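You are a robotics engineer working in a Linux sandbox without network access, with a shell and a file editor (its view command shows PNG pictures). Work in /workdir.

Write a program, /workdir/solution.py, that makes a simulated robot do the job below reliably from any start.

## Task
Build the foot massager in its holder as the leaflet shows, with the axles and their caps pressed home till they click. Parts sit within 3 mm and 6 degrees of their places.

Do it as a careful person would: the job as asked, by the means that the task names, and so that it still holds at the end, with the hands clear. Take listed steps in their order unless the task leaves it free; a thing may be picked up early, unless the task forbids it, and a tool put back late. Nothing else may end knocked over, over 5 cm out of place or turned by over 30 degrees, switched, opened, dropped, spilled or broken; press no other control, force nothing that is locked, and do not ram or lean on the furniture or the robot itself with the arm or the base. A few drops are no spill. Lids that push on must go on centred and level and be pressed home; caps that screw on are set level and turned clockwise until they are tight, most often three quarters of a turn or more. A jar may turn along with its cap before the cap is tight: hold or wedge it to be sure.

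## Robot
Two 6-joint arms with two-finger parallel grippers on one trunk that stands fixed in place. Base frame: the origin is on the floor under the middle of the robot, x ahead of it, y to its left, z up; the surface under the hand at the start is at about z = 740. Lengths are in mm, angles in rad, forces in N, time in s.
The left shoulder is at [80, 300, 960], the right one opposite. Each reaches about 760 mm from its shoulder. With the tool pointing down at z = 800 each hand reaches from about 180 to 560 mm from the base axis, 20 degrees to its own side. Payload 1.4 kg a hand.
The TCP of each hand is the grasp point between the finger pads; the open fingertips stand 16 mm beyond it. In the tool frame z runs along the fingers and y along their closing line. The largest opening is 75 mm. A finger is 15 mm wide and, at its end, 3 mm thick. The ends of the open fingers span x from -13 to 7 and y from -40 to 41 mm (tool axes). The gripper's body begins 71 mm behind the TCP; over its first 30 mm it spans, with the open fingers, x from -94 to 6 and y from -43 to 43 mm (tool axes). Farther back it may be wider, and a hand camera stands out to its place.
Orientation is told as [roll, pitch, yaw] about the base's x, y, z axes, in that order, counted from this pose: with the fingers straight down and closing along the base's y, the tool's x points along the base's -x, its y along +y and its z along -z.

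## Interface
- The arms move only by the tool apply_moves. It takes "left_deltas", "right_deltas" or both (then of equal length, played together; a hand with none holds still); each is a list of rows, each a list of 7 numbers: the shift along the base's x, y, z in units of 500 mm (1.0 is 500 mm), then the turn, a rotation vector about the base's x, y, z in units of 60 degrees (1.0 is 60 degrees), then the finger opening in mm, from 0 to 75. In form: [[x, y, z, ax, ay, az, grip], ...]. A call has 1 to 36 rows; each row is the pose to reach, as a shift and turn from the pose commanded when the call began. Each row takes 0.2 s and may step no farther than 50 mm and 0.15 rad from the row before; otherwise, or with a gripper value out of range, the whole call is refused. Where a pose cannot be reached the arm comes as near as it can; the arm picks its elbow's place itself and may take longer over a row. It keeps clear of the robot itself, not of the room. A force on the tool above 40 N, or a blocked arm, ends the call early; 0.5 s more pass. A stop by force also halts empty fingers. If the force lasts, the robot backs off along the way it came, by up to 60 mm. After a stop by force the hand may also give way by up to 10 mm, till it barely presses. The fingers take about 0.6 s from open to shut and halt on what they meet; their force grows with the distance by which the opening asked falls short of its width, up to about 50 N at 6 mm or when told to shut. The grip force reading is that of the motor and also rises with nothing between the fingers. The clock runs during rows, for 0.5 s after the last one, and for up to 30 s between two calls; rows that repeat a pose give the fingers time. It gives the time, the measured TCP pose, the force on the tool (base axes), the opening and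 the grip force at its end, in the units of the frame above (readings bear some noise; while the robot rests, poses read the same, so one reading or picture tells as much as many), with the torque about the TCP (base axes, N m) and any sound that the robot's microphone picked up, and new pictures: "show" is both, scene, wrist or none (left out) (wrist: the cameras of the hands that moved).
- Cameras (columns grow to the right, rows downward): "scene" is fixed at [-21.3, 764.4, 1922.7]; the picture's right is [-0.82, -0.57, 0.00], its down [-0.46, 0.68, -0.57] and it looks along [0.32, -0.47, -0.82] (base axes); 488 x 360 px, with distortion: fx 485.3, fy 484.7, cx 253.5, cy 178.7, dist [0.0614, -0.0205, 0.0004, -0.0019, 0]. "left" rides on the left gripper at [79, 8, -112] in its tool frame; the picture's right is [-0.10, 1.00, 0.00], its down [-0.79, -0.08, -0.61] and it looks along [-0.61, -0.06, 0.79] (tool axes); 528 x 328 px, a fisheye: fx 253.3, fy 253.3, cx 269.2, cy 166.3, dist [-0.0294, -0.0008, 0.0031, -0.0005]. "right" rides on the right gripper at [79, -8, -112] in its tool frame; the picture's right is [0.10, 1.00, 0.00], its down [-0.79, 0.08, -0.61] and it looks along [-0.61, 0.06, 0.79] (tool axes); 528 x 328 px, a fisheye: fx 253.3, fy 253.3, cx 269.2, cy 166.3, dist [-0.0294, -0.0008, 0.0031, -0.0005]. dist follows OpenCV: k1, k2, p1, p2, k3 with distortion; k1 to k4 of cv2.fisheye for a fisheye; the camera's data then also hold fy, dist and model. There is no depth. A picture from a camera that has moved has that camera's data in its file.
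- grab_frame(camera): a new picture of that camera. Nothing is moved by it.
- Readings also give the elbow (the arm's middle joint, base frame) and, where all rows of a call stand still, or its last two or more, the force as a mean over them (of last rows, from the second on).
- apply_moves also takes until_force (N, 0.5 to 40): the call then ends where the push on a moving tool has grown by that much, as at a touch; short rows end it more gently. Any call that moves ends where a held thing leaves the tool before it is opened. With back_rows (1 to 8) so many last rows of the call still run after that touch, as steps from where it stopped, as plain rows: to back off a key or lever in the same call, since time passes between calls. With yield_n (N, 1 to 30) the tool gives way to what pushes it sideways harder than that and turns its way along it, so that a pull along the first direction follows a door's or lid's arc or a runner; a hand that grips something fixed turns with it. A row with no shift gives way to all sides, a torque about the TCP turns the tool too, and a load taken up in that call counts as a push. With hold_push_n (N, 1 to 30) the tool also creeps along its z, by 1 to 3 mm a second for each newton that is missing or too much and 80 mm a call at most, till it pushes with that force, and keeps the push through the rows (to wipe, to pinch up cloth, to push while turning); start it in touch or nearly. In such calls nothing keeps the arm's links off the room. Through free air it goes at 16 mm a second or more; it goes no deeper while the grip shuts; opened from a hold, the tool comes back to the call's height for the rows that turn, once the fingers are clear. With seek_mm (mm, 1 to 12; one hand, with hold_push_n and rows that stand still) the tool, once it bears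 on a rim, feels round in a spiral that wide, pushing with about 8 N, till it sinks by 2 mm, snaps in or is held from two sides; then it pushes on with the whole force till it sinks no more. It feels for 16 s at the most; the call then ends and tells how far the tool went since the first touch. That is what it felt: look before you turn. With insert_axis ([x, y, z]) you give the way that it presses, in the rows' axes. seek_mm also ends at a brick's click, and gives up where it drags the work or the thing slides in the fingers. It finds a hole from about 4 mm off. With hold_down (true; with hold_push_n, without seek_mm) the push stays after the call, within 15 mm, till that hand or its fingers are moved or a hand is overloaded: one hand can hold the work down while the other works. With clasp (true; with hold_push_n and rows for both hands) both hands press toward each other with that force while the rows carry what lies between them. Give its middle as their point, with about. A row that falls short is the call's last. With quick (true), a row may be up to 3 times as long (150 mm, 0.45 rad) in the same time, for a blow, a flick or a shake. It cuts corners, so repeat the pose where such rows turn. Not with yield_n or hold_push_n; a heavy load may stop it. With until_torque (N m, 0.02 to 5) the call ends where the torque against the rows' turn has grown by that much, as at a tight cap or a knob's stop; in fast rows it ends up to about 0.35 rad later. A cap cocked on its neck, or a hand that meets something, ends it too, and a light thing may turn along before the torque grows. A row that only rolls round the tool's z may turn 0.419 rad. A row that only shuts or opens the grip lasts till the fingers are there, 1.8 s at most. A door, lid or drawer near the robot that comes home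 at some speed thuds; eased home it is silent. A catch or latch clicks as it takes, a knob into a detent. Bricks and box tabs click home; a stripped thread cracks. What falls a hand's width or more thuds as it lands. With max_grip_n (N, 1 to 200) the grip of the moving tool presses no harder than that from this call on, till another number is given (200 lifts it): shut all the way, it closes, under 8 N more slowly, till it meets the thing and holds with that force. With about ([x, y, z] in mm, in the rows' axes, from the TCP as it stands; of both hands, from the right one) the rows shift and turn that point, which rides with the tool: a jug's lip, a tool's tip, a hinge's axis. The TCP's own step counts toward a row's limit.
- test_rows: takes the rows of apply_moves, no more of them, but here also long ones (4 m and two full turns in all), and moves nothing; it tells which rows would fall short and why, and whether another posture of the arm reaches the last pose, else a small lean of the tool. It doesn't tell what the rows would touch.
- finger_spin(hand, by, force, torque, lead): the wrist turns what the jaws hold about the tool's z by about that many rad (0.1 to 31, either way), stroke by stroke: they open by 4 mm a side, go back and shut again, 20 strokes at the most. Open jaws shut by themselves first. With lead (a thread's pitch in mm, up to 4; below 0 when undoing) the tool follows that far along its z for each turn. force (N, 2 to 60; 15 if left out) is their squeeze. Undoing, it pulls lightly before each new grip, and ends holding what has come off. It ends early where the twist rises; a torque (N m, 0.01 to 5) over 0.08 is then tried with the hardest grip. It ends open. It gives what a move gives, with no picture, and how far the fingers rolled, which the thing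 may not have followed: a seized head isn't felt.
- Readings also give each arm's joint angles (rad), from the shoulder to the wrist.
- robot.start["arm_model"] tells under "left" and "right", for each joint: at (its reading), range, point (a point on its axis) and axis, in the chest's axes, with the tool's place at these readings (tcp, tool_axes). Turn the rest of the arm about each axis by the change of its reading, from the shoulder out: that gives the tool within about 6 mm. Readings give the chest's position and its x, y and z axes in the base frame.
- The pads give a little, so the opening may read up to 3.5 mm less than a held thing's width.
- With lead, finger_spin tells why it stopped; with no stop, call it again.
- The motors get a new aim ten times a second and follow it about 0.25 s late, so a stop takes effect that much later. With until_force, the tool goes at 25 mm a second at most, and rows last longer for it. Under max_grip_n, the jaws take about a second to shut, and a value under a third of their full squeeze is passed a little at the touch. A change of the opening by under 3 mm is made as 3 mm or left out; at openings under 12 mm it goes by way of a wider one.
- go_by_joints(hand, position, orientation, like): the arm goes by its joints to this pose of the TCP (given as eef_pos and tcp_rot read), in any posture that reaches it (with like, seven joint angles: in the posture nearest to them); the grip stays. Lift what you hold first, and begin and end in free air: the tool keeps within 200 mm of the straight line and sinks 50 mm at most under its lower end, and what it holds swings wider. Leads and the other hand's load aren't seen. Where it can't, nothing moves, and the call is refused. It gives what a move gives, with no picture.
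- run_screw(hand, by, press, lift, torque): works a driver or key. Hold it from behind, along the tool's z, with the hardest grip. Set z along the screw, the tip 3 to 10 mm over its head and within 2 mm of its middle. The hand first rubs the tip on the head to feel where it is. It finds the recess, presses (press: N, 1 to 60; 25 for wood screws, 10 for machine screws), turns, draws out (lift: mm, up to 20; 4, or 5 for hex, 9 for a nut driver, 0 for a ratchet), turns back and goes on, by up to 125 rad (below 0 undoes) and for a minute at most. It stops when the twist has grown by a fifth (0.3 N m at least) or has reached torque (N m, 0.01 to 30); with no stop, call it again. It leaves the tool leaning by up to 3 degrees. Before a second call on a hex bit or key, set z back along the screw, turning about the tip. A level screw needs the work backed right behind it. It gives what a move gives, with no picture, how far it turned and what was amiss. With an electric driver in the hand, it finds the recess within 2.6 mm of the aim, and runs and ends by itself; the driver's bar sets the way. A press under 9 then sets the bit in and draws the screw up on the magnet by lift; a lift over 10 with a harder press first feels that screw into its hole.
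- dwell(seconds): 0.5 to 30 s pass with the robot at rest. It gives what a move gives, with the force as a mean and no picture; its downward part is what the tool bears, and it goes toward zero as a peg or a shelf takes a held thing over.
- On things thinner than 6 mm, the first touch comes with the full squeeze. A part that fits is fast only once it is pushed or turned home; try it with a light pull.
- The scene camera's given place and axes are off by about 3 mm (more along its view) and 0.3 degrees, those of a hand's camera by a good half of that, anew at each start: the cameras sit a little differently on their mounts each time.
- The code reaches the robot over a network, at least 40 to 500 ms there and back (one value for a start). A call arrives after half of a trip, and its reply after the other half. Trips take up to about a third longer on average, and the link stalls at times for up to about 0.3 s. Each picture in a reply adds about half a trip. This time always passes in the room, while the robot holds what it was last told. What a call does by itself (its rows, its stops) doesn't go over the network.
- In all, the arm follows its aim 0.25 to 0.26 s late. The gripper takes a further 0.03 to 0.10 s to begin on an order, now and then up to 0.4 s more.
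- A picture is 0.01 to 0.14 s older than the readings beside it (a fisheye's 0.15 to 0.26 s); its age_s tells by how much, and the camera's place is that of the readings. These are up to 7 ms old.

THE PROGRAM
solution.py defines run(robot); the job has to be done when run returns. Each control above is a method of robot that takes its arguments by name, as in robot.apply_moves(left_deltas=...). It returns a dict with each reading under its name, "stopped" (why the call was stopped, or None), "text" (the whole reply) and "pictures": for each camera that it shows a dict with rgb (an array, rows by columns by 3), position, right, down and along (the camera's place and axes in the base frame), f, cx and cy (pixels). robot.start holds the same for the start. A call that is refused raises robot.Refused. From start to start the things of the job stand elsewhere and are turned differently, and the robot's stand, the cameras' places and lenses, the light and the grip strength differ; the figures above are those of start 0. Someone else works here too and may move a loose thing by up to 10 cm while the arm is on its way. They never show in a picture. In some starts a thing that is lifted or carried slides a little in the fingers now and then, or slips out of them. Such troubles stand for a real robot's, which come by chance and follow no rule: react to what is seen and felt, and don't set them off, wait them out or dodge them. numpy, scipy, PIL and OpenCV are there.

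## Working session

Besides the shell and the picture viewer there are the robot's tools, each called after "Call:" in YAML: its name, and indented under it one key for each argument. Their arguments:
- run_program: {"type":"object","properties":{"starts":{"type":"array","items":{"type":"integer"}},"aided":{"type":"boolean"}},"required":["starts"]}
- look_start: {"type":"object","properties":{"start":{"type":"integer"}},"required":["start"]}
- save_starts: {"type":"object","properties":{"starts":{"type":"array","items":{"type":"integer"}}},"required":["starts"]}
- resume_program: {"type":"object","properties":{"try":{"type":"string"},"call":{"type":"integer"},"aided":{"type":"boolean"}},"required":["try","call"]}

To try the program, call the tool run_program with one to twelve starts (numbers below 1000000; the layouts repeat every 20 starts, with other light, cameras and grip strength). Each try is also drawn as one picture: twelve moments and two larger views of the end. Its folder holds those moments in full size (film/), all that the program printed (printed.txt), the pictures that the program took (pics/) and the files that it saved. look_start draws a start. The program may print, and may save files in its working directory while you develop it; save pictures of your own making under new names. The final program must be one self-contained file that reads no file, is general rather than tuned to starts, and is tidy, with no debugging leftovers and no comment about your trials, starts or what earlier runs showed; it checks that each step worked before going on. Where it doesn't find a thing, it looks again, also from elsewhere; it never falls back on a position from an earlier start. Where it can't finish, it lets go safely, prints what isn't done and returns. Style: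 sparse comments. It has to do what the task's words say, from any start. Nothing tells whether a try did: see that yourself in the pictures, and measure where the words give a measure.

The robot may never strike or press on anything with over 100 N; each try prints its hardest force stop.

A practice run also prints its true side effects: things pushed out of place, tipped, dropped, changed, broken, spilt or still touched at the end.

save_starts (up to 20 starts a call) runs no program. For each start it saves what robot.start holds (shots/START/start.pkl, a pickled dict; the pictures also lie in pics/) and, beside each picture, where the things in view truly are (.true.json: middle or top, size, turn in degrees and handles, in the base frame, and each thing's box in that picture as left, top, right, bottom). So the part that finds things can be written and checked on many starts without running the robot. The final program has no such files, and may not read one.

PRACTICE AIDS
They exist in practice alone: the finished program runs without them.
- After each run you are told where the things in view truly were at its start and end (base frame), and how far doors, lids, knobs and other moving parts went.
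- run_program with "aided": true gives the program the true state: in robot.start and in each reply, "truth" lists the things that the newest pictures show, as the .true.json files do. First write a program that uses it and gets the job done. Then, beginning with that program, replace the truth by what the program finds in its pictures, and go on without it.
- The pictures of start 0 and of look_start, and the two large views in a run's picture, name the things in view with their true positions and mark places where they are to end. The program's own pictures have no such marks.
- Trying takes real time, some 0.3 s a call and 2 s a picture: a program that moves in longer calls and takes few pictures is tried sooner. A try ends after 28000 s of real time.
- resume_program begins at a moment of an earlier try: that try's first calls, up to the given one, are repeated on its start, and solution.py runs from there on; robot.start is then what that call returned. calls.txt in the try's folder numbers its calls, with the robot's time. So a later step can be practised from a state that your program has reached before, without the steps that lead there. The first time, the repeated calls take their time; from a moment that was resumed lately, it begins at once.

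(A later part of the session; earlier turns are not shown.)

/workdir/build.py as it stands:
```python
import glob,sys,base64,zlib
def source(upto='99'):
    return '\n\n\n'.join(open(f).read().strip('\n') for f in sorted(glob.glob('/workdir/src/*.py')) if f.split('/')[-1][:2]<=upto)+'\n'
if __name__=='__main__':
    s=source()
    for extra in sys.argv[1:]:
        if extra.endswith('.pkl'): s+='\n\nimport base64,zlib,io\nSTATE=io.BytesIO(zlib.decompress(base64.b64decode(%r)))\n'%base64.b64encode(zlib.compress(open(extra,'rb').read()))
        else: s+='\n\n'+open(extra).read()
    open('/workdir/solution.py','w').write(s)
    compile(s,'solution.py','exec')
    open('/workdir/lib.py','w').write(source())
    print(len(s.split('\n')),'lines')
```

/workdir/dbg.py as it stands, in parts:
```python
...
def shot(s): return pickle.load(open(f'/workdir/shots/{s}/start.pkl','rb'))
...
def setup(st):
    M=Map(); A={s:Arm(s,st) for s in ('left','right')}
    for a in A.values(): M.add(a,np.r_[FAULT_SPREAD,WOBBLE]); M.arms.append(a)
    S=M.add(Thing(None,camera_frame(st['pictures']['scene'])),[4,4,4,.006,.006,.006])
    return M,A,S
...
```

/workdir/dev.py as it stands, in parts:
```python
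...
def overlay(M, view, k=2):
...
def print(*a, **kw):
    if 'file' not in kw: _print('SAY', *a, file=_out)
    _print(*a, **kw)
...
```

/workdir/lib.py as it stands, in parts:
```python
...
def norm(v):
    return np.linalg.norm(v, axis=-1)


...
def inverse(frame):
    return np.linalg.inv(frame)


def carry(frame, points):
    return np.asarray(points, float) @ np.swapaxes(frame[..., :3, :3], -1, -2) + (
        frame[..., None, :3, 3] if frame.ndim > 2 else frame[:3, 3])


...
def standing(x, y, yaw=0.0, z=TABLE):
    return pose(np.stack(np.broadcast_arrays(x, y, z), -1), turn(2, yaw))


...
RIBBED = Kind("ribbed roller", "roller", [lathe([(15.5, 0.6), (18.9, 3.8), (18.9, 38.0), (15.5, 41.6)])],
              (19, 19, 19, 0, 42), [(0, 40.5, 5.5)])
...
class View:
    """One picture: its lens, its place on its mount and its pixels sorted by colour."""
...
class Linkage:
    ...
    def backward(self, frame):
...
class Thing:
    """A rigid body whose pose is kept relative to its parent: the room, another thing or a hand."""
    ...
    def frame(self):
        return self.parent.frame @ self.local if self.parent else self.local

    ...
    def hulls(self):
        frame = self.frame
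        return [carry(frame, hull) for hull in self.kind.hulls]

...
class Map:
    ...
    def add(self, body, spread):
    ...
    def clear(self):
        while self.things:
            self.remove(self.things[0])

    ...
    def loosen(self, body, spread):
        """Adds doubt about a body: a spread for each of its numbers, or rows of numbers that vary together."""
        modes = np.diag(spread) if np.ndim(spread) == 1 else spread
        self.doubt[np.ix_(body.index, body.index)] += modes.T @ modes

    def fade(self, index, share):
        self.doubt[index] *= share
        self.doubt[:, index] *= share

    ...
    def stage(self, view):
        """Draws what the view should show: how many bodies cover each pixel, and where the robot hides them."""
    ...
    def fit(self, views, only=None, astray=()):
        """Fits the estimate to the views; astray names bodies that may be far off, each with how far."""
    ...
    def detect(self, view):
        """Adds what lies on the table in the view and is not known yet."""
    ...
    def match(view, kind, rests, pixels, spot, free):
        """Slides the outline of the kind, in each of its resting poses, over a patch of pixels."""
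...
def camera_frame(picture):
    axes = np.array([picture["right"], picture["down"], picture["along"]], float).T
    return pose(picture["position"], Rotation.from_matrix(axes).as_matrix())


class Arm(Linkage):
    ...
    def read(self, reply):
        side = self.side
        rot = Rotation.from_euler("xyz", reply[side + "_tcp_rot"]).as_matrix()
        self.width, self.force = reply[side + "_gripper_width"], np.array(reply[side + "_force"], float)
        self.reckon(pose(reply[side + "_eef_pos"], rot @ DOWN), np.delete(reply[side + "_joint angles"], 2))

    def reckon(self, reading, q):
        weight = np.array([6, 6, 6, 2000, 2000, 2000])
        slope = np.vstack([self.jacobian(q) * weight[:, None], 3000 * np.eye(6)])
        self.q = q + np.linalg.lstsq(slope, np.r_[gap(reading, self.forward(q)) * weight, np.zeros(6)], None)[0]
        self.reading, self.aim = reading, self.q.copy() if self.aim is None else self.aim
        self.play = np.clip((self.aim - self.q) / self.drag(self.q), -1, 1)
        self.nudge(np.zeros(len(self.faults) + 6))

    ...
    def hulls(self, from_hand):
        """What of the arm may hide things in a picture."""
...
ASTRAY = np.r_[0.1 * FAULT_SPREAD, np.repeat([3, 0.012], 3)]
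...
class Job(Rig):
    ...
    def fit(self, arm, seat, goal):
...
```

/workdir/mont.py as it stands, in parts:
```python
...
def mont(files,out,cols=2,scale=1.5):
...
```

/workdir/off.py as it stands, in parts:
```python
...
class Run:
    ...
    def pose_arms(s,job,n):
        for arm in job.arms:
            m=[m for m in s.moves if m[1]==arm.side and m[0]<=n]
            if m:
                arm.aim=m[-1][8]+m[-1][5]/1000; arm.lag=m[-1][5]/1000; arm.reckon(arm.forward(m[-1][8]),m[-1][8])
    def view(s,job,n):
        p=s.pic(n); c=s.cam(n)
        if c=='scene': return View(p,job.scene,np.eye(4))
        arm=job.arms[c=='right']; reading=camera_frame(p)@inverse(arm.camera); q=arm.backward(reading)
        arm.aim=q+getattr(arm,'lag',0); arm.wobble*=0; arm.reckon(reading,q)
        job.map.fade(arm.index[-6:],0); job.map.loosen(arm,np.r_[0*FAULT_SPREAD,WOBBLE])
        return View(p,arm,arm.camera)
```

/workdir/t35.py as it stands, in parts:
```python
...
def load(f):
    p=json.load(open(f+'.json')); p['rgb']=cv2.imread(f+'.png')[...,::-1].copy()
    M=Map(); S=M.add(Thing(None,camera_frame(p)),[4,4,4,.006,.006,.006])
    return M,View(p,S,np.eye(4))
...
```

```bash
cd /workdir && ls runs/057_start82/pics | sed -n '/^70[0-9]/p;/^71[0-9]/p' | tr '\n' ' ' && cat mont.py && cat t42.py && cat dbg.py
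```

```text
702_left.json 702_left.png 703_right.json 703_right.png 708_scene.json 708_scene.png 710_right.json 710_right.png 712_right.json 712_right.png 714_scene.json 714_scene.png 716_right.json 716_right.png 718_scene.json 718_scene.png import sys,cv2,numpy as np,os
def mont(files,out,cols=2,scale=1.5):
    ims=[]
    for f in files:
        im=cv2.imread(f) if isinstance(f,str) else f
        if scale!=1: im=cv2.resize(im,None,fx=scale,fy=scale,interpolation=cv2.INTER_CUBIC if scale>1 else cv2.INTER_AREA)
        if isinstance(f,str): cv2.putText(im,os.path.basename(f)[:-4],(5,15),0,.5,(0,255,0),1)
        ims.append(im)
    h=max(i.shape[0] for i in ims); w=max(i.shape[1] for i in ims)
    rows=(len(ims)+cols-1)//cols
    M=np.zeros((rows*h,cols*w,3),np.uint8)
    for k,i in enumerate(ims): M[k//cols*h:k//cols*h+i.shape[0],k%cols*w:k%cols*w+i.shape[1]]=i
    cv2.imwrite(out,M)
if __name__=='__main__':
    mont(sys.argv[4:],sys.argv[1],int(sys.argv[2]),float(sys.argv[3]))
# which pictures of a run show a given spot from close by
from off import *
import sys
run,start=sys.argv[1:3]; spot=np.array(list(map(float,sys.argv[3:6])))
d=f'runs/{int(run):03d}_start{start}'
calls=[l.split() for l in open(d+'/calls.txt') if 'grab_frame' in l]
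pics=sorted([f for f in glob.glob(d+'/pics/*.png') if '/000_' not in f],key=lambda f:int(os.path.basename(f).split('_')[0]))
print(len(calls),len(pics)); tiles=[]
for c,f in zip(calls[-len(pics):],pics):
    p=json.load(open(f[:-3]+'json')); p['rgb']=cv2.imread(f)[...,::-1].copy()
    v=View(p,None,np.eye(4)); v.frame=camera_frame(p); px=v.project(spot); dist=norm(v.eye-spot)
    if 'scene' in f or (dist<260 and 20<px[0]<508 and 0<px[1]<328 and (spot-v.eye)@v.frame[:3,2]>0):
        r=int(max(55*v.focal[0]/dist,18)); im=cv2.copyMakeBorder(cv2.imread(f),200,200,200,200,0); x,y=(px+200).astype(int)
        t=cv2.resize(im[y-r:y+r,x-r:x+r],(120,120),interpolation=cv2.INTER_CUBIC); cv2.putText(t,c[0]+os.path.basename(f).split('_')[1][0],(2,12),0,.4,(0,255,0)); tiles.append(t)
tiles+=[np.zeros_like(tiles[0])]*(-len(tiles)%12)
cv2.imwrite('v/a.png',np.vstack([np.hstack(tiles[k:k+12]) for k in range(0,len(tiles),12)]))
import sys,pickle,json,time,importlib,types
import numpy as np, cv2
import build
L=types.ModuleType('lib'); sys.modules['lib']=L
exec(compile(build.source(),'lib.py','exec'),L.__dict__); open('/workdir/lib.py','w').write(build.source())
from lib import *
from mont import mont
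from tr import truth
np.set_printoptions(precision=2,suppress=True,linewidth=200)
def shot(s): return pickle.load(open(f'/workdir/shots/{s}/start.pkl','rb'))
def overlay(M,view,k=2,arms=True):
    M.stage(view)
    im=cv2.resize(np.clip(view.rgb[...,::-1],0,255).astype(np.uint8),None,fx=k,fy=k,interpolation=cv2.INTER_CUBIC)
    def poly(h,c):
        p=view.project(outline(h,view.eye,0.005)[0]); cv2.polylines(im,[np.rint(((p+.5)*k-.5)*8).astype(np.int32)],True,c,1,cv2.LINE_AA,3)
    for t in view.things:
        c=(0,255,0) if t.kind in (RIBBED,END) else (255,255,0) if t.kind in (KNOBBED,RAIL) else (255,0,255)
        if t.clash>.15: c=(0,0,255)
        for h in t.hulls()+[carry(t.frame,h) for h in t.kind.holes]: poly(h,c)
    if arms:
        cs,_=cv2.findContours(cv2.resize(view.robot,None,fx=k,fy=k,interpolation=0),cv2.RETR_LIST,cv2.CHAIN_APPROX_SIMPLE); cv2.drawContours(im,cs,-1,(0,200,255),1)
    return im
def masks(view):
    im=np.zeros(view.shape+(3,),np.uint8); im[view.blue]=(200,80,0); im[view.white]=(255,255,255); im[view.wood]=(0,160,200); im[view.red]=(0,0,255); return im
def setup(st):
    M=Map(); A={s:Arm(s,st) for s in ('left','right')}
    for a in A.values(): M.add(a,np.r_[FAULT_SPREAD,WOBBLE]); M.arms.append(a)
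    S=M.add(Thing(None,camera_frame(st['pictures']['scene'])),[4,4,4,.006,.006,.006])
    return M,A,S
def rests(kind):
    if kind is HOLDER: return standing(0,0,np.radians([86,90,94]),0)
    if kind.family in('board','stand'): return standing(0,0,np.radians(np.arange(0,180,5)),0)
    return [np.eye(4)]
```

```bash
cd /workdir && P=runs/057_start82/pics && ls $P | grep png | sed -n '/^69[0-9]/p;/^7[0-9][0-9]/p' | tr '\n' ' ' && python3 mont.py v/a.png 2 1.4 $P/708_scene.png $P/714_scene.png $P/710_right.png $P/712_right.png && cat $P/710_right.json $P/712_right.json
```

```text
691_left.png 692_right.png 697_left.png 698_right.png 702_left.png 703_right.png 708_scene.png 710_right.png 712_right.png 714_scene.png 716_right.png 718_scene.png 720_right.png 722_scene.png 724_right.png 726_scene.png 729_left.png 733_scene.png 737_right.png 739_scene.png 741_right.png 743_scene.png 745_right.png 747_scene.png 749_right.png 751_scene.png 753_right.png 755_scene.png 757_right.png 759_scene.png 761_right.png {"position": [268.0, -222.6, 881.1], "right": [0.9948, 0.0624, -0.0811], "down": [0.0998, -0.4152, 0.9042], "along": [0.0228, -0.9076, -0.4192], "f": 253.3, "cx": 269.2, "cy": 166.3, "fy": 253.3, "dist": [-0.0294, -0.0008, 0.0031, -0.0005], "model": "fisheye", "age_s": 0.188}{"position": [267.1, -224.4, 839.1], "right": [0.9945, 0.0572, -0.088], "down": [0.1036, -0.4032, 0.9092], "along": [0.0165, -0.9133, -0.407], "f": 253.3, "cx": 269.2, "cy": 166.3, "fy": 253.3, "dist": [-0.0294, -0.0008, 0.0031, -0.0005], "model": "fisheye", "age_s": 0.196}
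```

View /workdir/v/a.png

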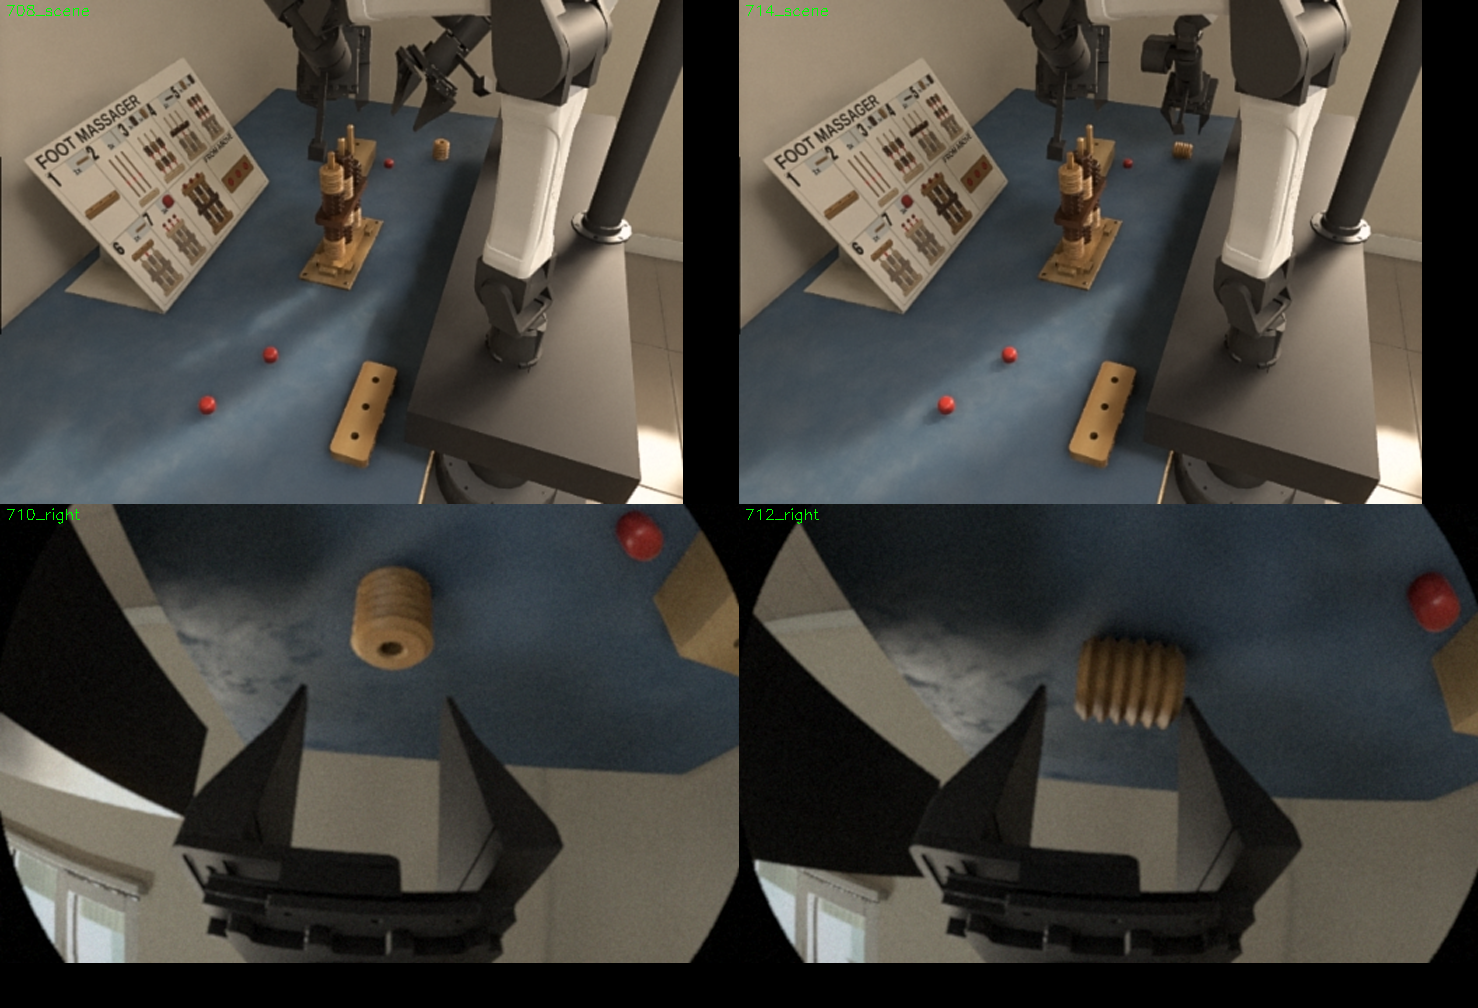

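```bash
cd /workdir && cat src/60_arm.py | sed -n 1,142p && ls runs | tail -60 | tr '\n' ' '
```

```text
FRICTION = np.array([0.0065, 0.013, 0.0095, 0.016, 0.015, 0.019])
WOBBLE = np.array([0.9, 0.9, 0.9, 0.003, 0.003, 0.003])
STICTION = np.array([1.1, 1.3, 1.5, 1.3, 1.9, 1.1])
SELF_SPAN = np.array([1, 1, 1, 150, 150, 150])
SHOULDER, UPPER_BALLS = np.eye(6)[1], 5


def camera_frame(picture):
    axes = np.array([picture["right"], picture["down"], picture["along"]], float).T
    return pose(picture["position"], Rotation.from_matrix(axes).as_matrix())


class Arm(Linkage):
    """One arm: its readings, where its hand truly is, and rows that lead each joint by its friction."""

    def __init__(self, side, start):
        super().__init__(-1 if side == "left" else 1)
        self.side, self.index, self.load, self.grip = side, None, None, 75.0
        self.play, self.wobble, self.aim, self.adrift = np.zeros(6), np.zeros(6), None, False
        self.stiction = np.tile(STICTION, (2, 1))
        self.read(start)
        self.camera = inverse(self.reading) @ camera_frame(start["pictures"][side])

    def read(self, reply):
        side = self.side
        rot = Rotation.from_euler("xyz", reply[side + "_tcp_rot"]).as_matrix()
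        self.width, self.force = reply[side + "_gripper_width"], np.array(reply[side + "_force"], float)
        self.reckon(pose(reply[side + "_eef_pos"], rot @ DOWN), np.delete(reply[side + "_joint angles"], 2))

    def reckon(self, reading, q):
        weight = np.array([6, 6, 6, 2000, 2000, 2000])
        slope = np.vstack([self.jacobian(q) * weight[:, None], 3000 * np.eye(6)])
        self.q = q + np.linalg.lstsq(slope, np.r_[gap(reading, self.forward(q)) * weight, np.zeros(6)], None)[0]
        self.reading, self.aim = reading, self.q.copy() if self.aim is None else self.aim
        self.play = np.clip((self.aim - self.q) / self.drag(self.q), -1, 1)
        self.nudge(np.zeros(len(self.faults) + 6))

    def drag(self, q):
        """How far each moving joint trails its aim."""
        return FRICTION + 0.12 * np.abs(self.weight(q)) / JOINT_STIFFNESS

    def nudge(self, step):
        self.faults, self.wobble = self.faults + step[:-6], self.wobble + step[-6:]
        self.frame = bump(self.truly(self.q, self.play), self.wobble)
        self.angles = self.q + self.faults[21:] * self.play
        self.rates = None

    def slope(self, size):
        if self.rates is None:
            tries = self.truly(self.q, self.play, self.faults + np.diag(FAULT_SPREAD) * 0.01)
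            self.rates = np.c_[gap(tries, self.truly(self.q, self.play)).T / (FAULT_SPREAD * 0.01), np.eye(6)]
        rows = np.zeros((6, size))
        rows[:, self.index] = self.rates
        return rows

    def hulls(self, from_hand):
        """What of the arm may hide things in a picture."""
        hulls = [carry(self.frame, hull) for hull in hand_hulls(self.width)]
        if not from_hand:
            cube, (_, points, axes) = grid(*[(-32, 32)] * 3), self.chain(self.q)
            joints = [*points[1:5], points[4] - 60 * self.sign * axes[4], carry(self.frame, [-44, 0, -100])]
            hulls += [np.vstack([a + cube, b + cube]) for a, b in zip(joints, joints[1:])]
            hulls.append(carry(self.frame, grid((0, 102), (-20, 20), (-137, -107))))
        return hulls

    def balls(self, q, opening, load=None):
        """Centres and radii of spheres that cover the arm, the motor jutting from its wrist, the hand and its load."""
        hand = hand_balls(opening, self.sign)
        if load is not None:
            hand = np.vstack([hand, load])
        frame, (_, joints, axes) = self.truly(q), self.chain(q)
        links = [joints[..., k, :] + share * (joints[..., k + 1, :] - joints[..., k, :])
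                 for k, count in ((1, UPPER_BALLS), (2, 6), (3, 2)) for share in np.arange(count) / count]
        wrist = frame[..., :3, 3] - frame[..., :3, :3] @ HAND
        motor = [wrist - out * self.sign * axes[..., 4, :] for out in (0, 42, 68)]
        centres = np.concatenate([np.stack(links + motor, -2), carry(frame, hand[:, :3])], -2)
        return centres, np.r_[np.full(len(links), 52), 50, 42, 42, hand[:, 3]]

    def might(self, q):
        """For each posture, the hardest push whose aim is free and near enough not to count as a blocked arm."""
        forces = np.arange(12, 43, 2)
        aims = self.pushing(q, forces[:, None, None]).reshape(-1, 6)
        strain = gap(self.forward(aims), np.tile(self.forward(q), (len(forces), 1, 1)))
        centres, radii = self.balls(aims, 30)
        some = ((radii > 10) | (np.arange(len(radii)) % 6 == 0)) & (np.arange(len(radii)) >= UPPER_BALLS)
        room = np.min([(block_distance(carry(inverse(frame), centres[:, some]), block) - radii[some]).min(1)
                       for frame, block in FIXTURES], 0)
        good = (norm(strain[:, :3]) < 205) & (norm(strain[:, 3:]) < 0.68) & (room > 9) & (self.leeway(aims) > 0.03)
        return 10 + 2 * np.cumprod(good.reshape(len(forces), -1), 0).sum(0)

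    def holds(self, kind):
        return -6 < self.width - 2 * kind.block[1] < (6 if kind.family == "roller" else 3)

    def load_balls(self):
        return gripped(self.load.kind, self.load.local) if self.load else None

    def line(self, goal):
        """Postures along the straight way to the true pose goal."""
        step = gap(goal, self.frame)
        shares = np.linspace(0, 1, int(norm(step * SELF_SPAN) / 5) + 2)[1:, None]
        return self.posture(bump(self.frame, shares * step - self.wobble))

    def aims(self, postures):
        """What to ask of the joints to pass through the postures; a joint that turns back first crosses its play."""
        aims, last, play = [self.aim], self.angles, self.play
        busy = np.abs(postures - last).max(0) > 0.15 * FRICTION
        for q, lead in zip(postures, self.drag(postures) - self.faults[21:]):
            play = np.where(busy & (np.abs(q - last) > 1e-4), np.sign(q - last), play * busy)
            aims += [last + lead * play, q + lead * play]
            last = q
        return np.array(aims)

    def spaced(self, aims, pace):
        """One aim for each row, at most pace mm apart."""
        frames = self.forward(aims)
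        steps = gap(frames[1:], frames[:-1])
        way = np.r_[0, np.cumsum(np.maximum(norm(steps[:, :3]) / pace, norm(steps[:, 3:]) / 0.12) + 1e-9)]
        marks = np.linspace(0, way[-1], int(way[-1]) + 2)[1:]
        return np.stack([np.interp(marks, way, joint) for joint in aims.T], 1)

    def rows(self, aims):
        steps = gap(self.forward(aims), self.forward(self.aim)) / np.repeat([500, np.pi / 3], 3)
        return np.c_[steps, np.full(len(steps), self.grip)].tolist()

    def pulse(self, step):
        """Aims that jolt the joints over their friction by this small step and leave them without strain."""
        way = np.sign(step)
        jolt = way * self.stiction[(way > 0) * 1, range(6)] * self.drag(self.q) + step * [1, 1.6, 1.6, 1.6, 2.2, 2]
        jolt /= max(1, *norm((self.jacobian(self.q) @ jolt).reshape(2, 3)) / [40, 0.11])
        slow = np.where(np.arange(6) == 0, jolt, step)
        return self.q + np.array([0 * step, jolt, slow, slow, step])

    def learn(self, step, went):
        short = (np.abs(step) - went * np.sign(step) + 0.002 * (went * np.sign(step) < 0.001)) * (step != 0)
        which = (step > 0) * 1, range(6)
        self.stiction[which] += np.clip(0.7 * short / self.drag(self.q), -0.25, 0.25)
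        self.stiction = np.clip(self.stiction, 0.6 * STICTION, 1.5 * STICTION)


def gripped(kind, local):
    balls = kind_balls(kind)
    return np.c_[carry(local, balls[:, :3]), balls[:, 3]]
034_start41 035_start41 036_start45 037_start48 037_start50 037_start51 037_start52 037_start53 037_start54 038_start57 038_start58 038_start59 038_start61 039_start52 039_start57 039_start59 040_start59 041_start59 042_start59 043_start59 044_start59 045_start59 046_start60 046_start66 046_start67 046_start69 046_start72 047_start2 047_start6 048_start15 048_start4 049_start14 049_start15 050_start62 050_start63 050_start64 050_start65 050_start86 050_start87 054_start508 054_start62 055_start508 055_start62 056_start540 056_start541 056_start542 056_start543 056_start544 056_start549 056_start550 056_start553 056_start554 056_start557 056_start558 056_start62 057_start68 057_start70 057_start71 057_start75 057_start82 
```

```bash
cd /workdir && f=$(ls runs/04[0-9]*/log.txt | tail -1) && echo $f && grep -n -A9 "^PLAN.*roller" $f | head -40
```

```text
runs/049_start15/log.txt
41:PLAN #61 the knobbed roller at 140 mm over hole 2 right [ 166. -220.  740.] [-0.5  -0.01 -0.87]
42-  look #63 right moved [ 0.2  0.1 -0.5] 0.31deg sup 90080004000030509055  0.4s
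43-  look #65 right moved [ 0.3 -0.  -0.3] 0.03deg sup 9700070000009077  0.3s
44-  settle #67 1 1 calls [ 2.1  1.5  1.1  0.1 -0.2 -0.2] -> [-0.4 -0.8 -0.3 -0.5  0.6 -0. ]
45-  look #69 right moved [ 0.4 -0.   0.1] 0.09deg sup 9000090000009000 load [-15.4  -0.3  28.6] [ 28.3   0.6 -49.5] 0.05 0.3s
46-  width 35.8 in hand [-15.42  -0.3   28.62] [ 0.5   0.01 -0.87] 0.05
47-RELAY leave [ 380. -360.  740.]
48-  look #72 right moved [0.7 0.  0.4] 0.22deg sup 90006943 load [-16.4  -1.   28.3] [ 28.6   0.1 -49.3] 0.37 0.2s
49-  settle #74 1 1 calls [ 2.3 -1.2 -4.6 -0.1 -0.6 -0.2] -> [ 0.8  0.5 -1.6  0.2 -0.3  0.1]
50-  look #77 right moved [ 0.2 -0.9 -0.2] 0.11deg sup 80004986  0.2s
--
93:PLAN #144 the ribbed roller at 140 mm over hole 3 left [ 631. -111.  740.] [ 0.6  -0.56 -0.57]
94-  registered left [ 2.3  3.5 -4.3] [-0.4 -0.5  0.7]
95-  look #147 left moved [ 3.2  2.  -4.3] 0.38deg sup 990906  0.2s
96-  look #149 left moved [ 0.8 -0.1  1.4] 0.30deg sup 990906  0.2s
97-  settle #158 8 8 calls [ 1.1  0.2  3.4  0.  -0.1  0.3] -> [ 1.2 -0.6  1.4  0.  -0.5  0.4]
98-  look #160 left moved [-1.  -0.8 -1.2] 0.05deg sup 990905 load [25.6  0.3 28.8] [-46.9   0.  -32.4] 0.56 0.2s
99-  width 37.0 in hand [25.64  0.33 28.85] [-0.82  0.   -0.57] 0.56
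100-RELAY leave [ 260. -270.  740.]
101-  registered left [2.1 0.5 4.2] [ 0.3  0.3 -0.5]
102-  look #164 left moved [ 1.4 -1.6  2.4] 0.57deg sup 3000477605 load [26.   0.  28.7] [-47.4   0.3 -31.7] 0.58 0.3s
--
148:PLAN #238 the knobbed roller at 140 mm over hole 2 left [522. 180. 740.] [ 0.49 -0.49 -0.72]
149-  look #240 left moved [0.5 1.3 0.4] 0.10deg sup 9900089893850909  0.4s
150-  look #242 left moved [-0.5  0.2  0.2] 0.14deg sup 8900075397740509  0.4s
151-  settle #244 1 1 calls [ 2.2  1.5  1.7 -0.1 -0.3  0.3] -> [-0.1  0.8  0.2  0.7  0.2  0.4]
152-  look #246 left moved [-0.2 -0.5  0.2] 0.10deg sup 8900085497640608 load [17.5 -0.4 20.7] [-41.7  -1.8 -38.8] 0.45 0.3s
153-  width 37.0 in hand [17.48 -0.38 20.74] [-0.73 -0.03 -0.68] 0.45
154-RELAY leave [ 305. -135.  740.]
155-  look #249 left moved [ 0.2 -0.  -0.2] 0.02deg sup 999990584008 load [17.6 -0.4 20.1] [-41.8  -1.6 -38.7] 0.58 0.3s
156-  settle #252 2 2 calls [ 1.9 -4.3 -3.8 -0.7 -0.7 -0.1] -> [-0.3 -0.9 -1.   0.2  0.1 -0.3]
157-  look #255 left moved [-0.8 -0.3  0.5] 0.08deg sup 999980794809  0.3s
```

```bash
cd /workdir && cat > t43.py <<'EOF'
# support and sideways miss of rollers and caps at the two looks before a grip
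from off import *
import sys
from multiprocessing import Pool
def one(d):
    run,start=re.findall(r'\d+',d); out=[]
    try: R=Run(run,start)
    except Exception: return out
    lines=open(R.dir+'/log.txt').read().split('\n')
    for k,l in enumerate(lines):
        m=re.match(r'PLAN #(\d+) the (ribbed roller|knobbed roller|cap) .* (left|right) \[(.*?)\]',l)
        if not m: continue
        side,place=m[3],np.array(m[4].split(),float); looks=[]
        for l2 in lines[k+1:k+12]:
            if l2.startswith(('PLAN','SAY','  settle')): break
            m2=re.match(r'  look #(\d+) '+side,l2)
            if m2: looks.append(int(m2[1]))
        try:
            job=R.job(int(m[1])); M=job.map
            part=min(M.things,key=lambda t:norm(t.place-place))
            if norm(part.place-place)>8 or len(looks)!=2: continue
            arm=job.arms[side=='right']; row=[]
            for t in M.things:
                for a,b in dict(fallen=False,examined=False).items(): vars(t).setdefault(a,b)
            for n in looks:
                R.pose_arms(job,n); v=R.view(job,n); M.loosen(part,[1,1,0,0,0,.02]); M.fit([v],astray=[(arm,ASTRAY)])
                row+=[part.support,part.clash,carry(inverse(arm.frame),part.hulls()[0].mean(0))[1]]
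            out.append((d,int(m[1]),m[2],row))
        except Exception as e: pass
    return out
if __name__=='__main__':
    ds=[d.split('/')[1] for d in sorted(glob.glob('runs/0[234][0-9]_*/moves.txt'))][-34:]
    with Pool(4) as p: res=sum(p.map(one,ds,1),[])
    pickle.dump(res,open('t43.pkl','wb'))
    for kind in ('ribbed roller','knobbed roller','cap'):
        a=np.array([r[3] for r in res if r[2]==kind]); print(kind,len(a))
        for k,name in enumerate(['sup1','clash1','y1','sup2','clash2','y2']):
            print('  ',name,np.percentile(np.abs(a[:,k]),[0,2,10,50,90,98,100]).round(2))
EOF
nproc; OMP_NUM_THREADS=1 OPENBLAS_NUM_THREADS=1 timeout 550 python3 t43.py
```

```text
2
ribbed roller 89
   sup1 [0.58 0.65 0.83 0.97 1.   1.   1.  ]
   clash1 [0. 0. 0. 0. 0. 0. 0.]
   y1 [0.   0.11 0.56 2.9  5.91 8.36 9.78]
   sup2 [0.18 0.37 0.43 0.62 0.88 0.98 1.  ]
   clash2 [0. 0. 0. 0. 0. 0. 0.]
   y2 [0.03 0.19 0.29 1.87 4.16 5.15 6.68]
knobbed roller 96
   sup1 [0.31 0.39 0.55 0.77 0.91 0.95 0.98]
   clash1 [0. 0. 0. 0. 0. 0. 0.]
   y1 [ 0.07  0.35  0.95  3.15  6.84  8.82 12.64]
   sup2 [0.17 0.19 0.26 0.47 0.77 0.86 0.92]
   clash2 [0. 0. 0. 0. 0. 0. 0.]
   y2 [0.06 0.12 0.56 1.97 4.64 7.04 7.81]
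cap 46
   sup1 [0.   0.   0.84 0.97 1.   1.   1.  ]
   clash1 [0. 0. 0. 0. 0. 0. 0.]
   y1 [0.18 0.69 1.08 3.51 6.48 8.52 9.02]
   sup2 [0.   0.   0.69 0.85 0.98 1.   1.  ]
   clash2 [0. 0. 0. 0. 0. 0. 0.]
   y2 [ 0.28  0.37  1.25  2.87  5.19 28.08 31.27]
```

```bash
cd /workdir && cat > t44.py <<'EOF'
# an upright model on a lying roller in close pictures
from off import *
print([r for r in pickle.load(open('t43.pkl','rb')) if r[3][0]<0.3 or abs(r[3][5])>7])
def close(f,at,kind=RIBBED,width=58,lost=False):
    M,A,S=setup(shot(2)); p=json.load(open(f[:-3]+'json')); p['rgb']=cv2.imread(f)[...,::-1].copy()
    arm=A[f.split('_')[-1][:-4]]; reading=camera_frame(p)@inverse(arm.camera); q=arm.backward(reading)
    arm.aim=q; arm.width=width; arm.reckon(reading,q); M.arms[:]=[arm]
    M.fade(arm.index,0.3); v=View(p,arm,arm.camera); M.stage(v)
    M.lost=[kind]; M.detect(v); found=[t for t in M.things if t.kind.family==kind.family]
    print(f[-13:],[(t.place.round().tolist(),t.frame[:3,2].round(2).tolist(),round(t.support,2)) for t in found],end=' ')
    if not found: print(); return overlay(M,v,1)
    t=min(found,key=lambda t:norm(t.place[:2]-at)); mid=t.hulls()[0].mean(0); im=overlay(M,v,1); M.clear(); M.lost=[]
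    t=M.add(Thing(kind,standing(mid[0],mid[1])),[3,3,.15,.002,.002,.2]); t.seen=3; M.fit([v])
    print('as upright: support %.2f clash %.2f shown %d gainsaid'%(t.support,t.clash,t.shown),t.gainsaid)
    return im
P='runs/057_start82/pics/'
ims=[close(P+'%d_right.png'%n,[275,-352]) for n in (710,712,716,720,724,737,741,745,749,753,757,761)]
mont(ims,'v/a.png',3,1)
EOF
python3 t44.py
```

```text
[('029_start38', 516, 'knobbed roller', [np.float64(0.91), 0.0, np.float64(-12.644498268766768), np.float64(0.5581395348837209), 0.0, np.float64(-7.0316639805359955)]), ('031_start40', 652, 'cap', [np.float64(1.0), 0.0, np.float64(-5.542400274530507), np.float64(0.9523809523809523), 0.0, np.float64(-31.265889062736676)]), ('031_start40', 710, 'cap', [np.float64(0.8108108108108109), 0.0, np.float64(4.593309978831542), np.float64(0.8536585365853658), 0.0, np.float64(27.726966124838555)]), ('031_start42', 656, 'cap', [0.0, 0.0, np.float64(-3.1579798650938784), 0.0, 0.0, np.float64(-4.1975988988450865)]), ('031_start44', 490, 'knobbed roller', [np.float64(0.5876288659793815), 0.0, np.float64(4.28795964732808), np.float64(0.4563106796116505), 0.0, np.float64(7.105570632682145)]), ('031_start45', 687, 'cap', [0.0, 0.0, np.float64(2.4041583284754324), 0.0, 0.0, np.float64(1.082977846002791)]), ('042_start59', 276, 'knobbed roller', [np.float64(0.7575757575757576), 0.0, np.float64(-6.9658651242216365), np.float64(0.8048780487804879), 0.0, np.float64(-7.808930158303923)]), ('048_start15', 83, 'cap', [0.0, 0.0, np.float64(3.111596473472815), 0.0, 0.0, np.float64(2.078827543212782)])]
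710_right.png [([279.0, -349.0, 740.0], [0.0, -0.0, 1.0], np.float64(1.0)), ([438.0, -300.0, 740.0], [-0.0, -0.0, 1.0], np.float64(0.34))] as upright: support 1.00 clash 0.00 shown 102 gainsaid False
712_right.png [([251.0, -351.0, 759.0], [1.0, -0.02, -0.0], np.float64(0.53))] as upright: support 0.11 clash 0.30 shown 112 gainsaid True
716_right.png [([304.0, -349.0, 759.0], [-1.0, 0.05, 0.0], np.float64(0.6))] as upright: support 0.25 clash 0.30 shown 106 gainsaid True
720_right.png [([257.0, -346.0, 759.0], [1.0, -0.08, -0.0], np.float64(0.68))] as upright: support 0.21 clash 0.30 shown 96 gainsaid True
724_right.png [([259.0, -349.0, 759.0], [1.0, -0.04, -0.0], np.float64(0.82))] as upright: support 0.24 clash 0.27 shown 96 gainsaid True
737_right.png [([252.0, -346.0, 759.0], [1.0, -0.04, 0.0], np.float64(0.61))] as upright: support 0.16 clash 0.35 shown 91 gainsaid True
741_right.png [([267.0, -354.0, 759.0], [1.0, 0.04, -0.0], np.float64(0.89))] as upright: support 0.18 clash 0.23 shown 106 gainsaid True
745_right.png [([265.0, -353.0, 759.0], [1.0, 0.03, -0.0], np.float64(0.89))] as upright: support 0.16 clash 0.21 shown 107 gainsaid True
749_right.png [([262.0, -353.0, 759.0], [1.0, 0.03, -0.0], np.float64(0.77))] as upright: support 0.17 clash 0.26 shown 103 gainsaid True
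753_right.png [([259.0, -349.0, 759.0], [1.0, -0.05, -0.0], np.float64(0.63))] as upright: support 0.18 clash 0.33 shown 92 gainsaid True
757_right.png [([257.0, -348.0, 759.0], [1.0, -0.05, -0.0], np.float64(0.76))] as upright: support 0.22 clash 0.30 shown 92 gainsaid True
761_right.png [([295.0, -348.0, 759.0], [-1.0, 0.06, 0.0], np.float64(0.57)), ([443.0, -299.0, 740.0], [-0.0, -0.0, 1.0], np.float64(0.42))] as upright: support 0.18 clash 0.32 shown 92 gainsaid True
```

View /workdir/v/a.png

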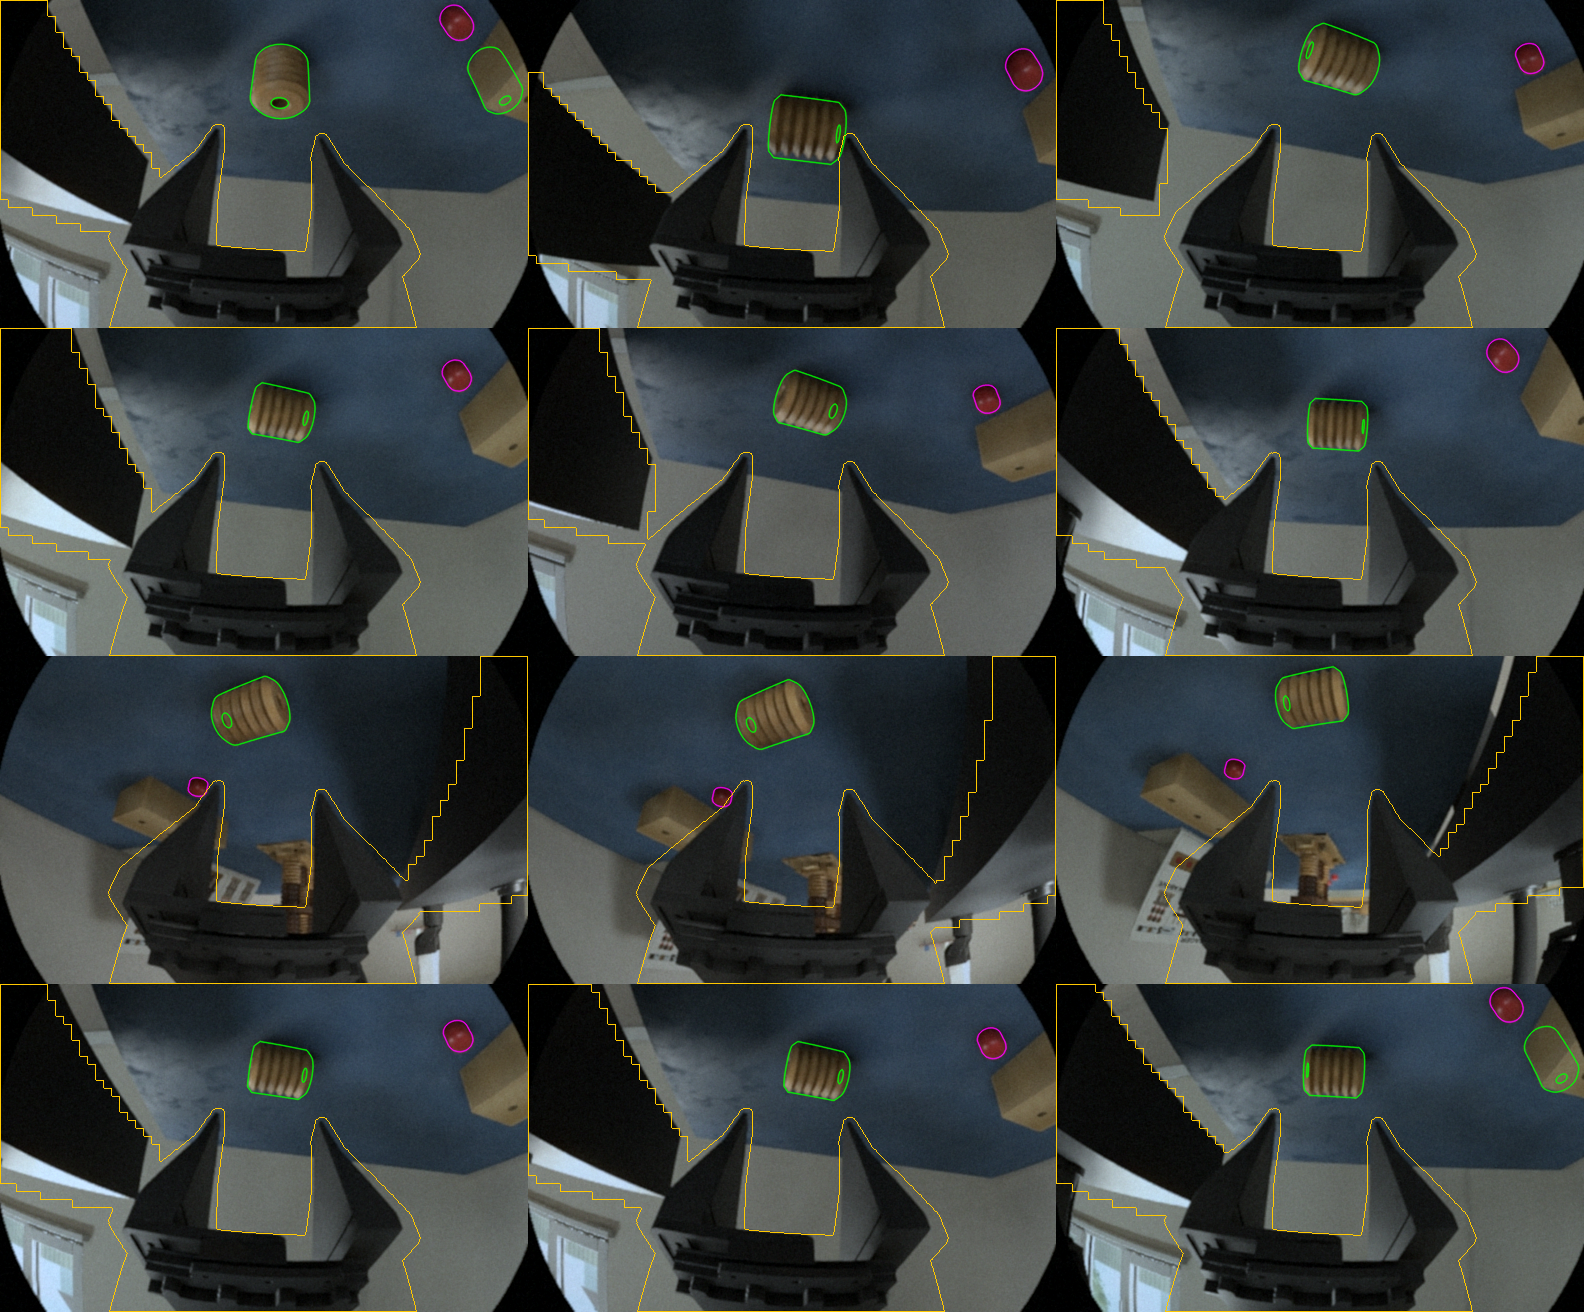

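```bash
cd /workdir && grep -A8 "^PLAN #652\|^PLAN #710" runs/031_start40/log.txt | cut -c1-170; grep -A5 "^PLAN #656" runs/031_start42/log.txt | cut -c1-170; grep -n "OPENING" src/*.py
```

```text
PLAN #652 the cap at 201 mm over hole 2 left [328.  55. 740.] [ 0.03 -0.71 -0.71]
   #653 ['the left forearm leant on something, up to 8 N', 'the left forearm leant on something, up to 8 N']
  look #654 left moved [ 1.5  0.3 -0.4] 0.26deg sup 0099000600390330000700  0.5s
   #655 ['the left forearm leant on something, up to 8 N', 'the left forearm leant on something, up to 8 N']
  look #656 left moved [-0.3 -1.2  0.6] 0.19deg sup 008900000009000000200  0.6s
   #657 ['the left forearm leant on something, up to 11 N', 'stopped in row 31 (left hand): the arm was blocked (forearm on something outside); the commanded pose is now 
SAY Trying again: the left arm was stopped (stopped in row 31 (left hand): the arm was blocked (forearm on something outside); the commanded pose is now the measured one)
CHECKPOINT 660 clock 1390.9 wall 2149 cpu 162
  look #661 scene moved [ 0. -0. -0.] 0.00deg sup 56900000000800000000005  0.4s
--
PLAN #710 the cap at 201 mm over hole 1 right [328.  54. 740.] [-0.15  0.55 -0.82]
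   #712 ['the right forearm leant on something, up to 7 N', 'the right forearm leant on something, up to 7 N']
  look #713 right moved [ 0.7  0.1 -0.7] 0.40deg sup 808000500382000000060  0.5s
   #714 ['the right forearm leant on something, up to 7 N', 'the right forearm leant on something, up to 7 N']
  registered right [-1.   2.2  0.5] [ 0.2 -0.3  1.4]
  look #715 right moved [-0.2  2.9 -0.1] 0.60deg sup 107000000085000000082  0.6s
   #716 ['the right forearm leant on something, up to 10 N', 'stopped in row 29 (right hand): the arm was blocked (forearm on something outside); the commanded pose is no
SAY Trying again: the right arm was stopped (stopped in row 29 (right hand): the arm was blocked (forearm on something outside); the commanded pose is now the measured on
CHECKPOINT 719 clock 1528.2 wall 2722 cpu 182
PLAN #656 the cap at 201 mm over hole 1 left [170. -33. 740.] [-0.34 -0.03 -0.94]
  look #659 left moved [-0.4  0.1 -1. ] 0.15deg sup 9090000000000  0.3s
  registered left [-4.   1.2  4.8] [-0.7  0.  -0.1]
  look #661 left moved [-0.9 -1.2  0.3] 0.43deg sup 80600000000  0.3s
  settle #662 0 0 calls [ 0.5 -2.1  0.1 -0.3 -0.3 -0. ] -> [ 0.5 -2.1  0.1 -0.3 -0.3 -0. ]
  registered left [-2.8 -3.3  1.2] [ 0.2 -0.9  0.8]
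src/80_plan.py:4:OPENING = {"axle": 34, "roller": 58, "board": 70, "cap": 42}
src/80_plan.py:138:            here = self.strain(arm, way[good], OPENING[kind.family], 3, skip=skip, extra=extra)
src/90_job.py:112:        arm.grip = OPENING[kind.family]
src/90_job.py:126:            self.grip(arm, OPENING[kind.family])
```

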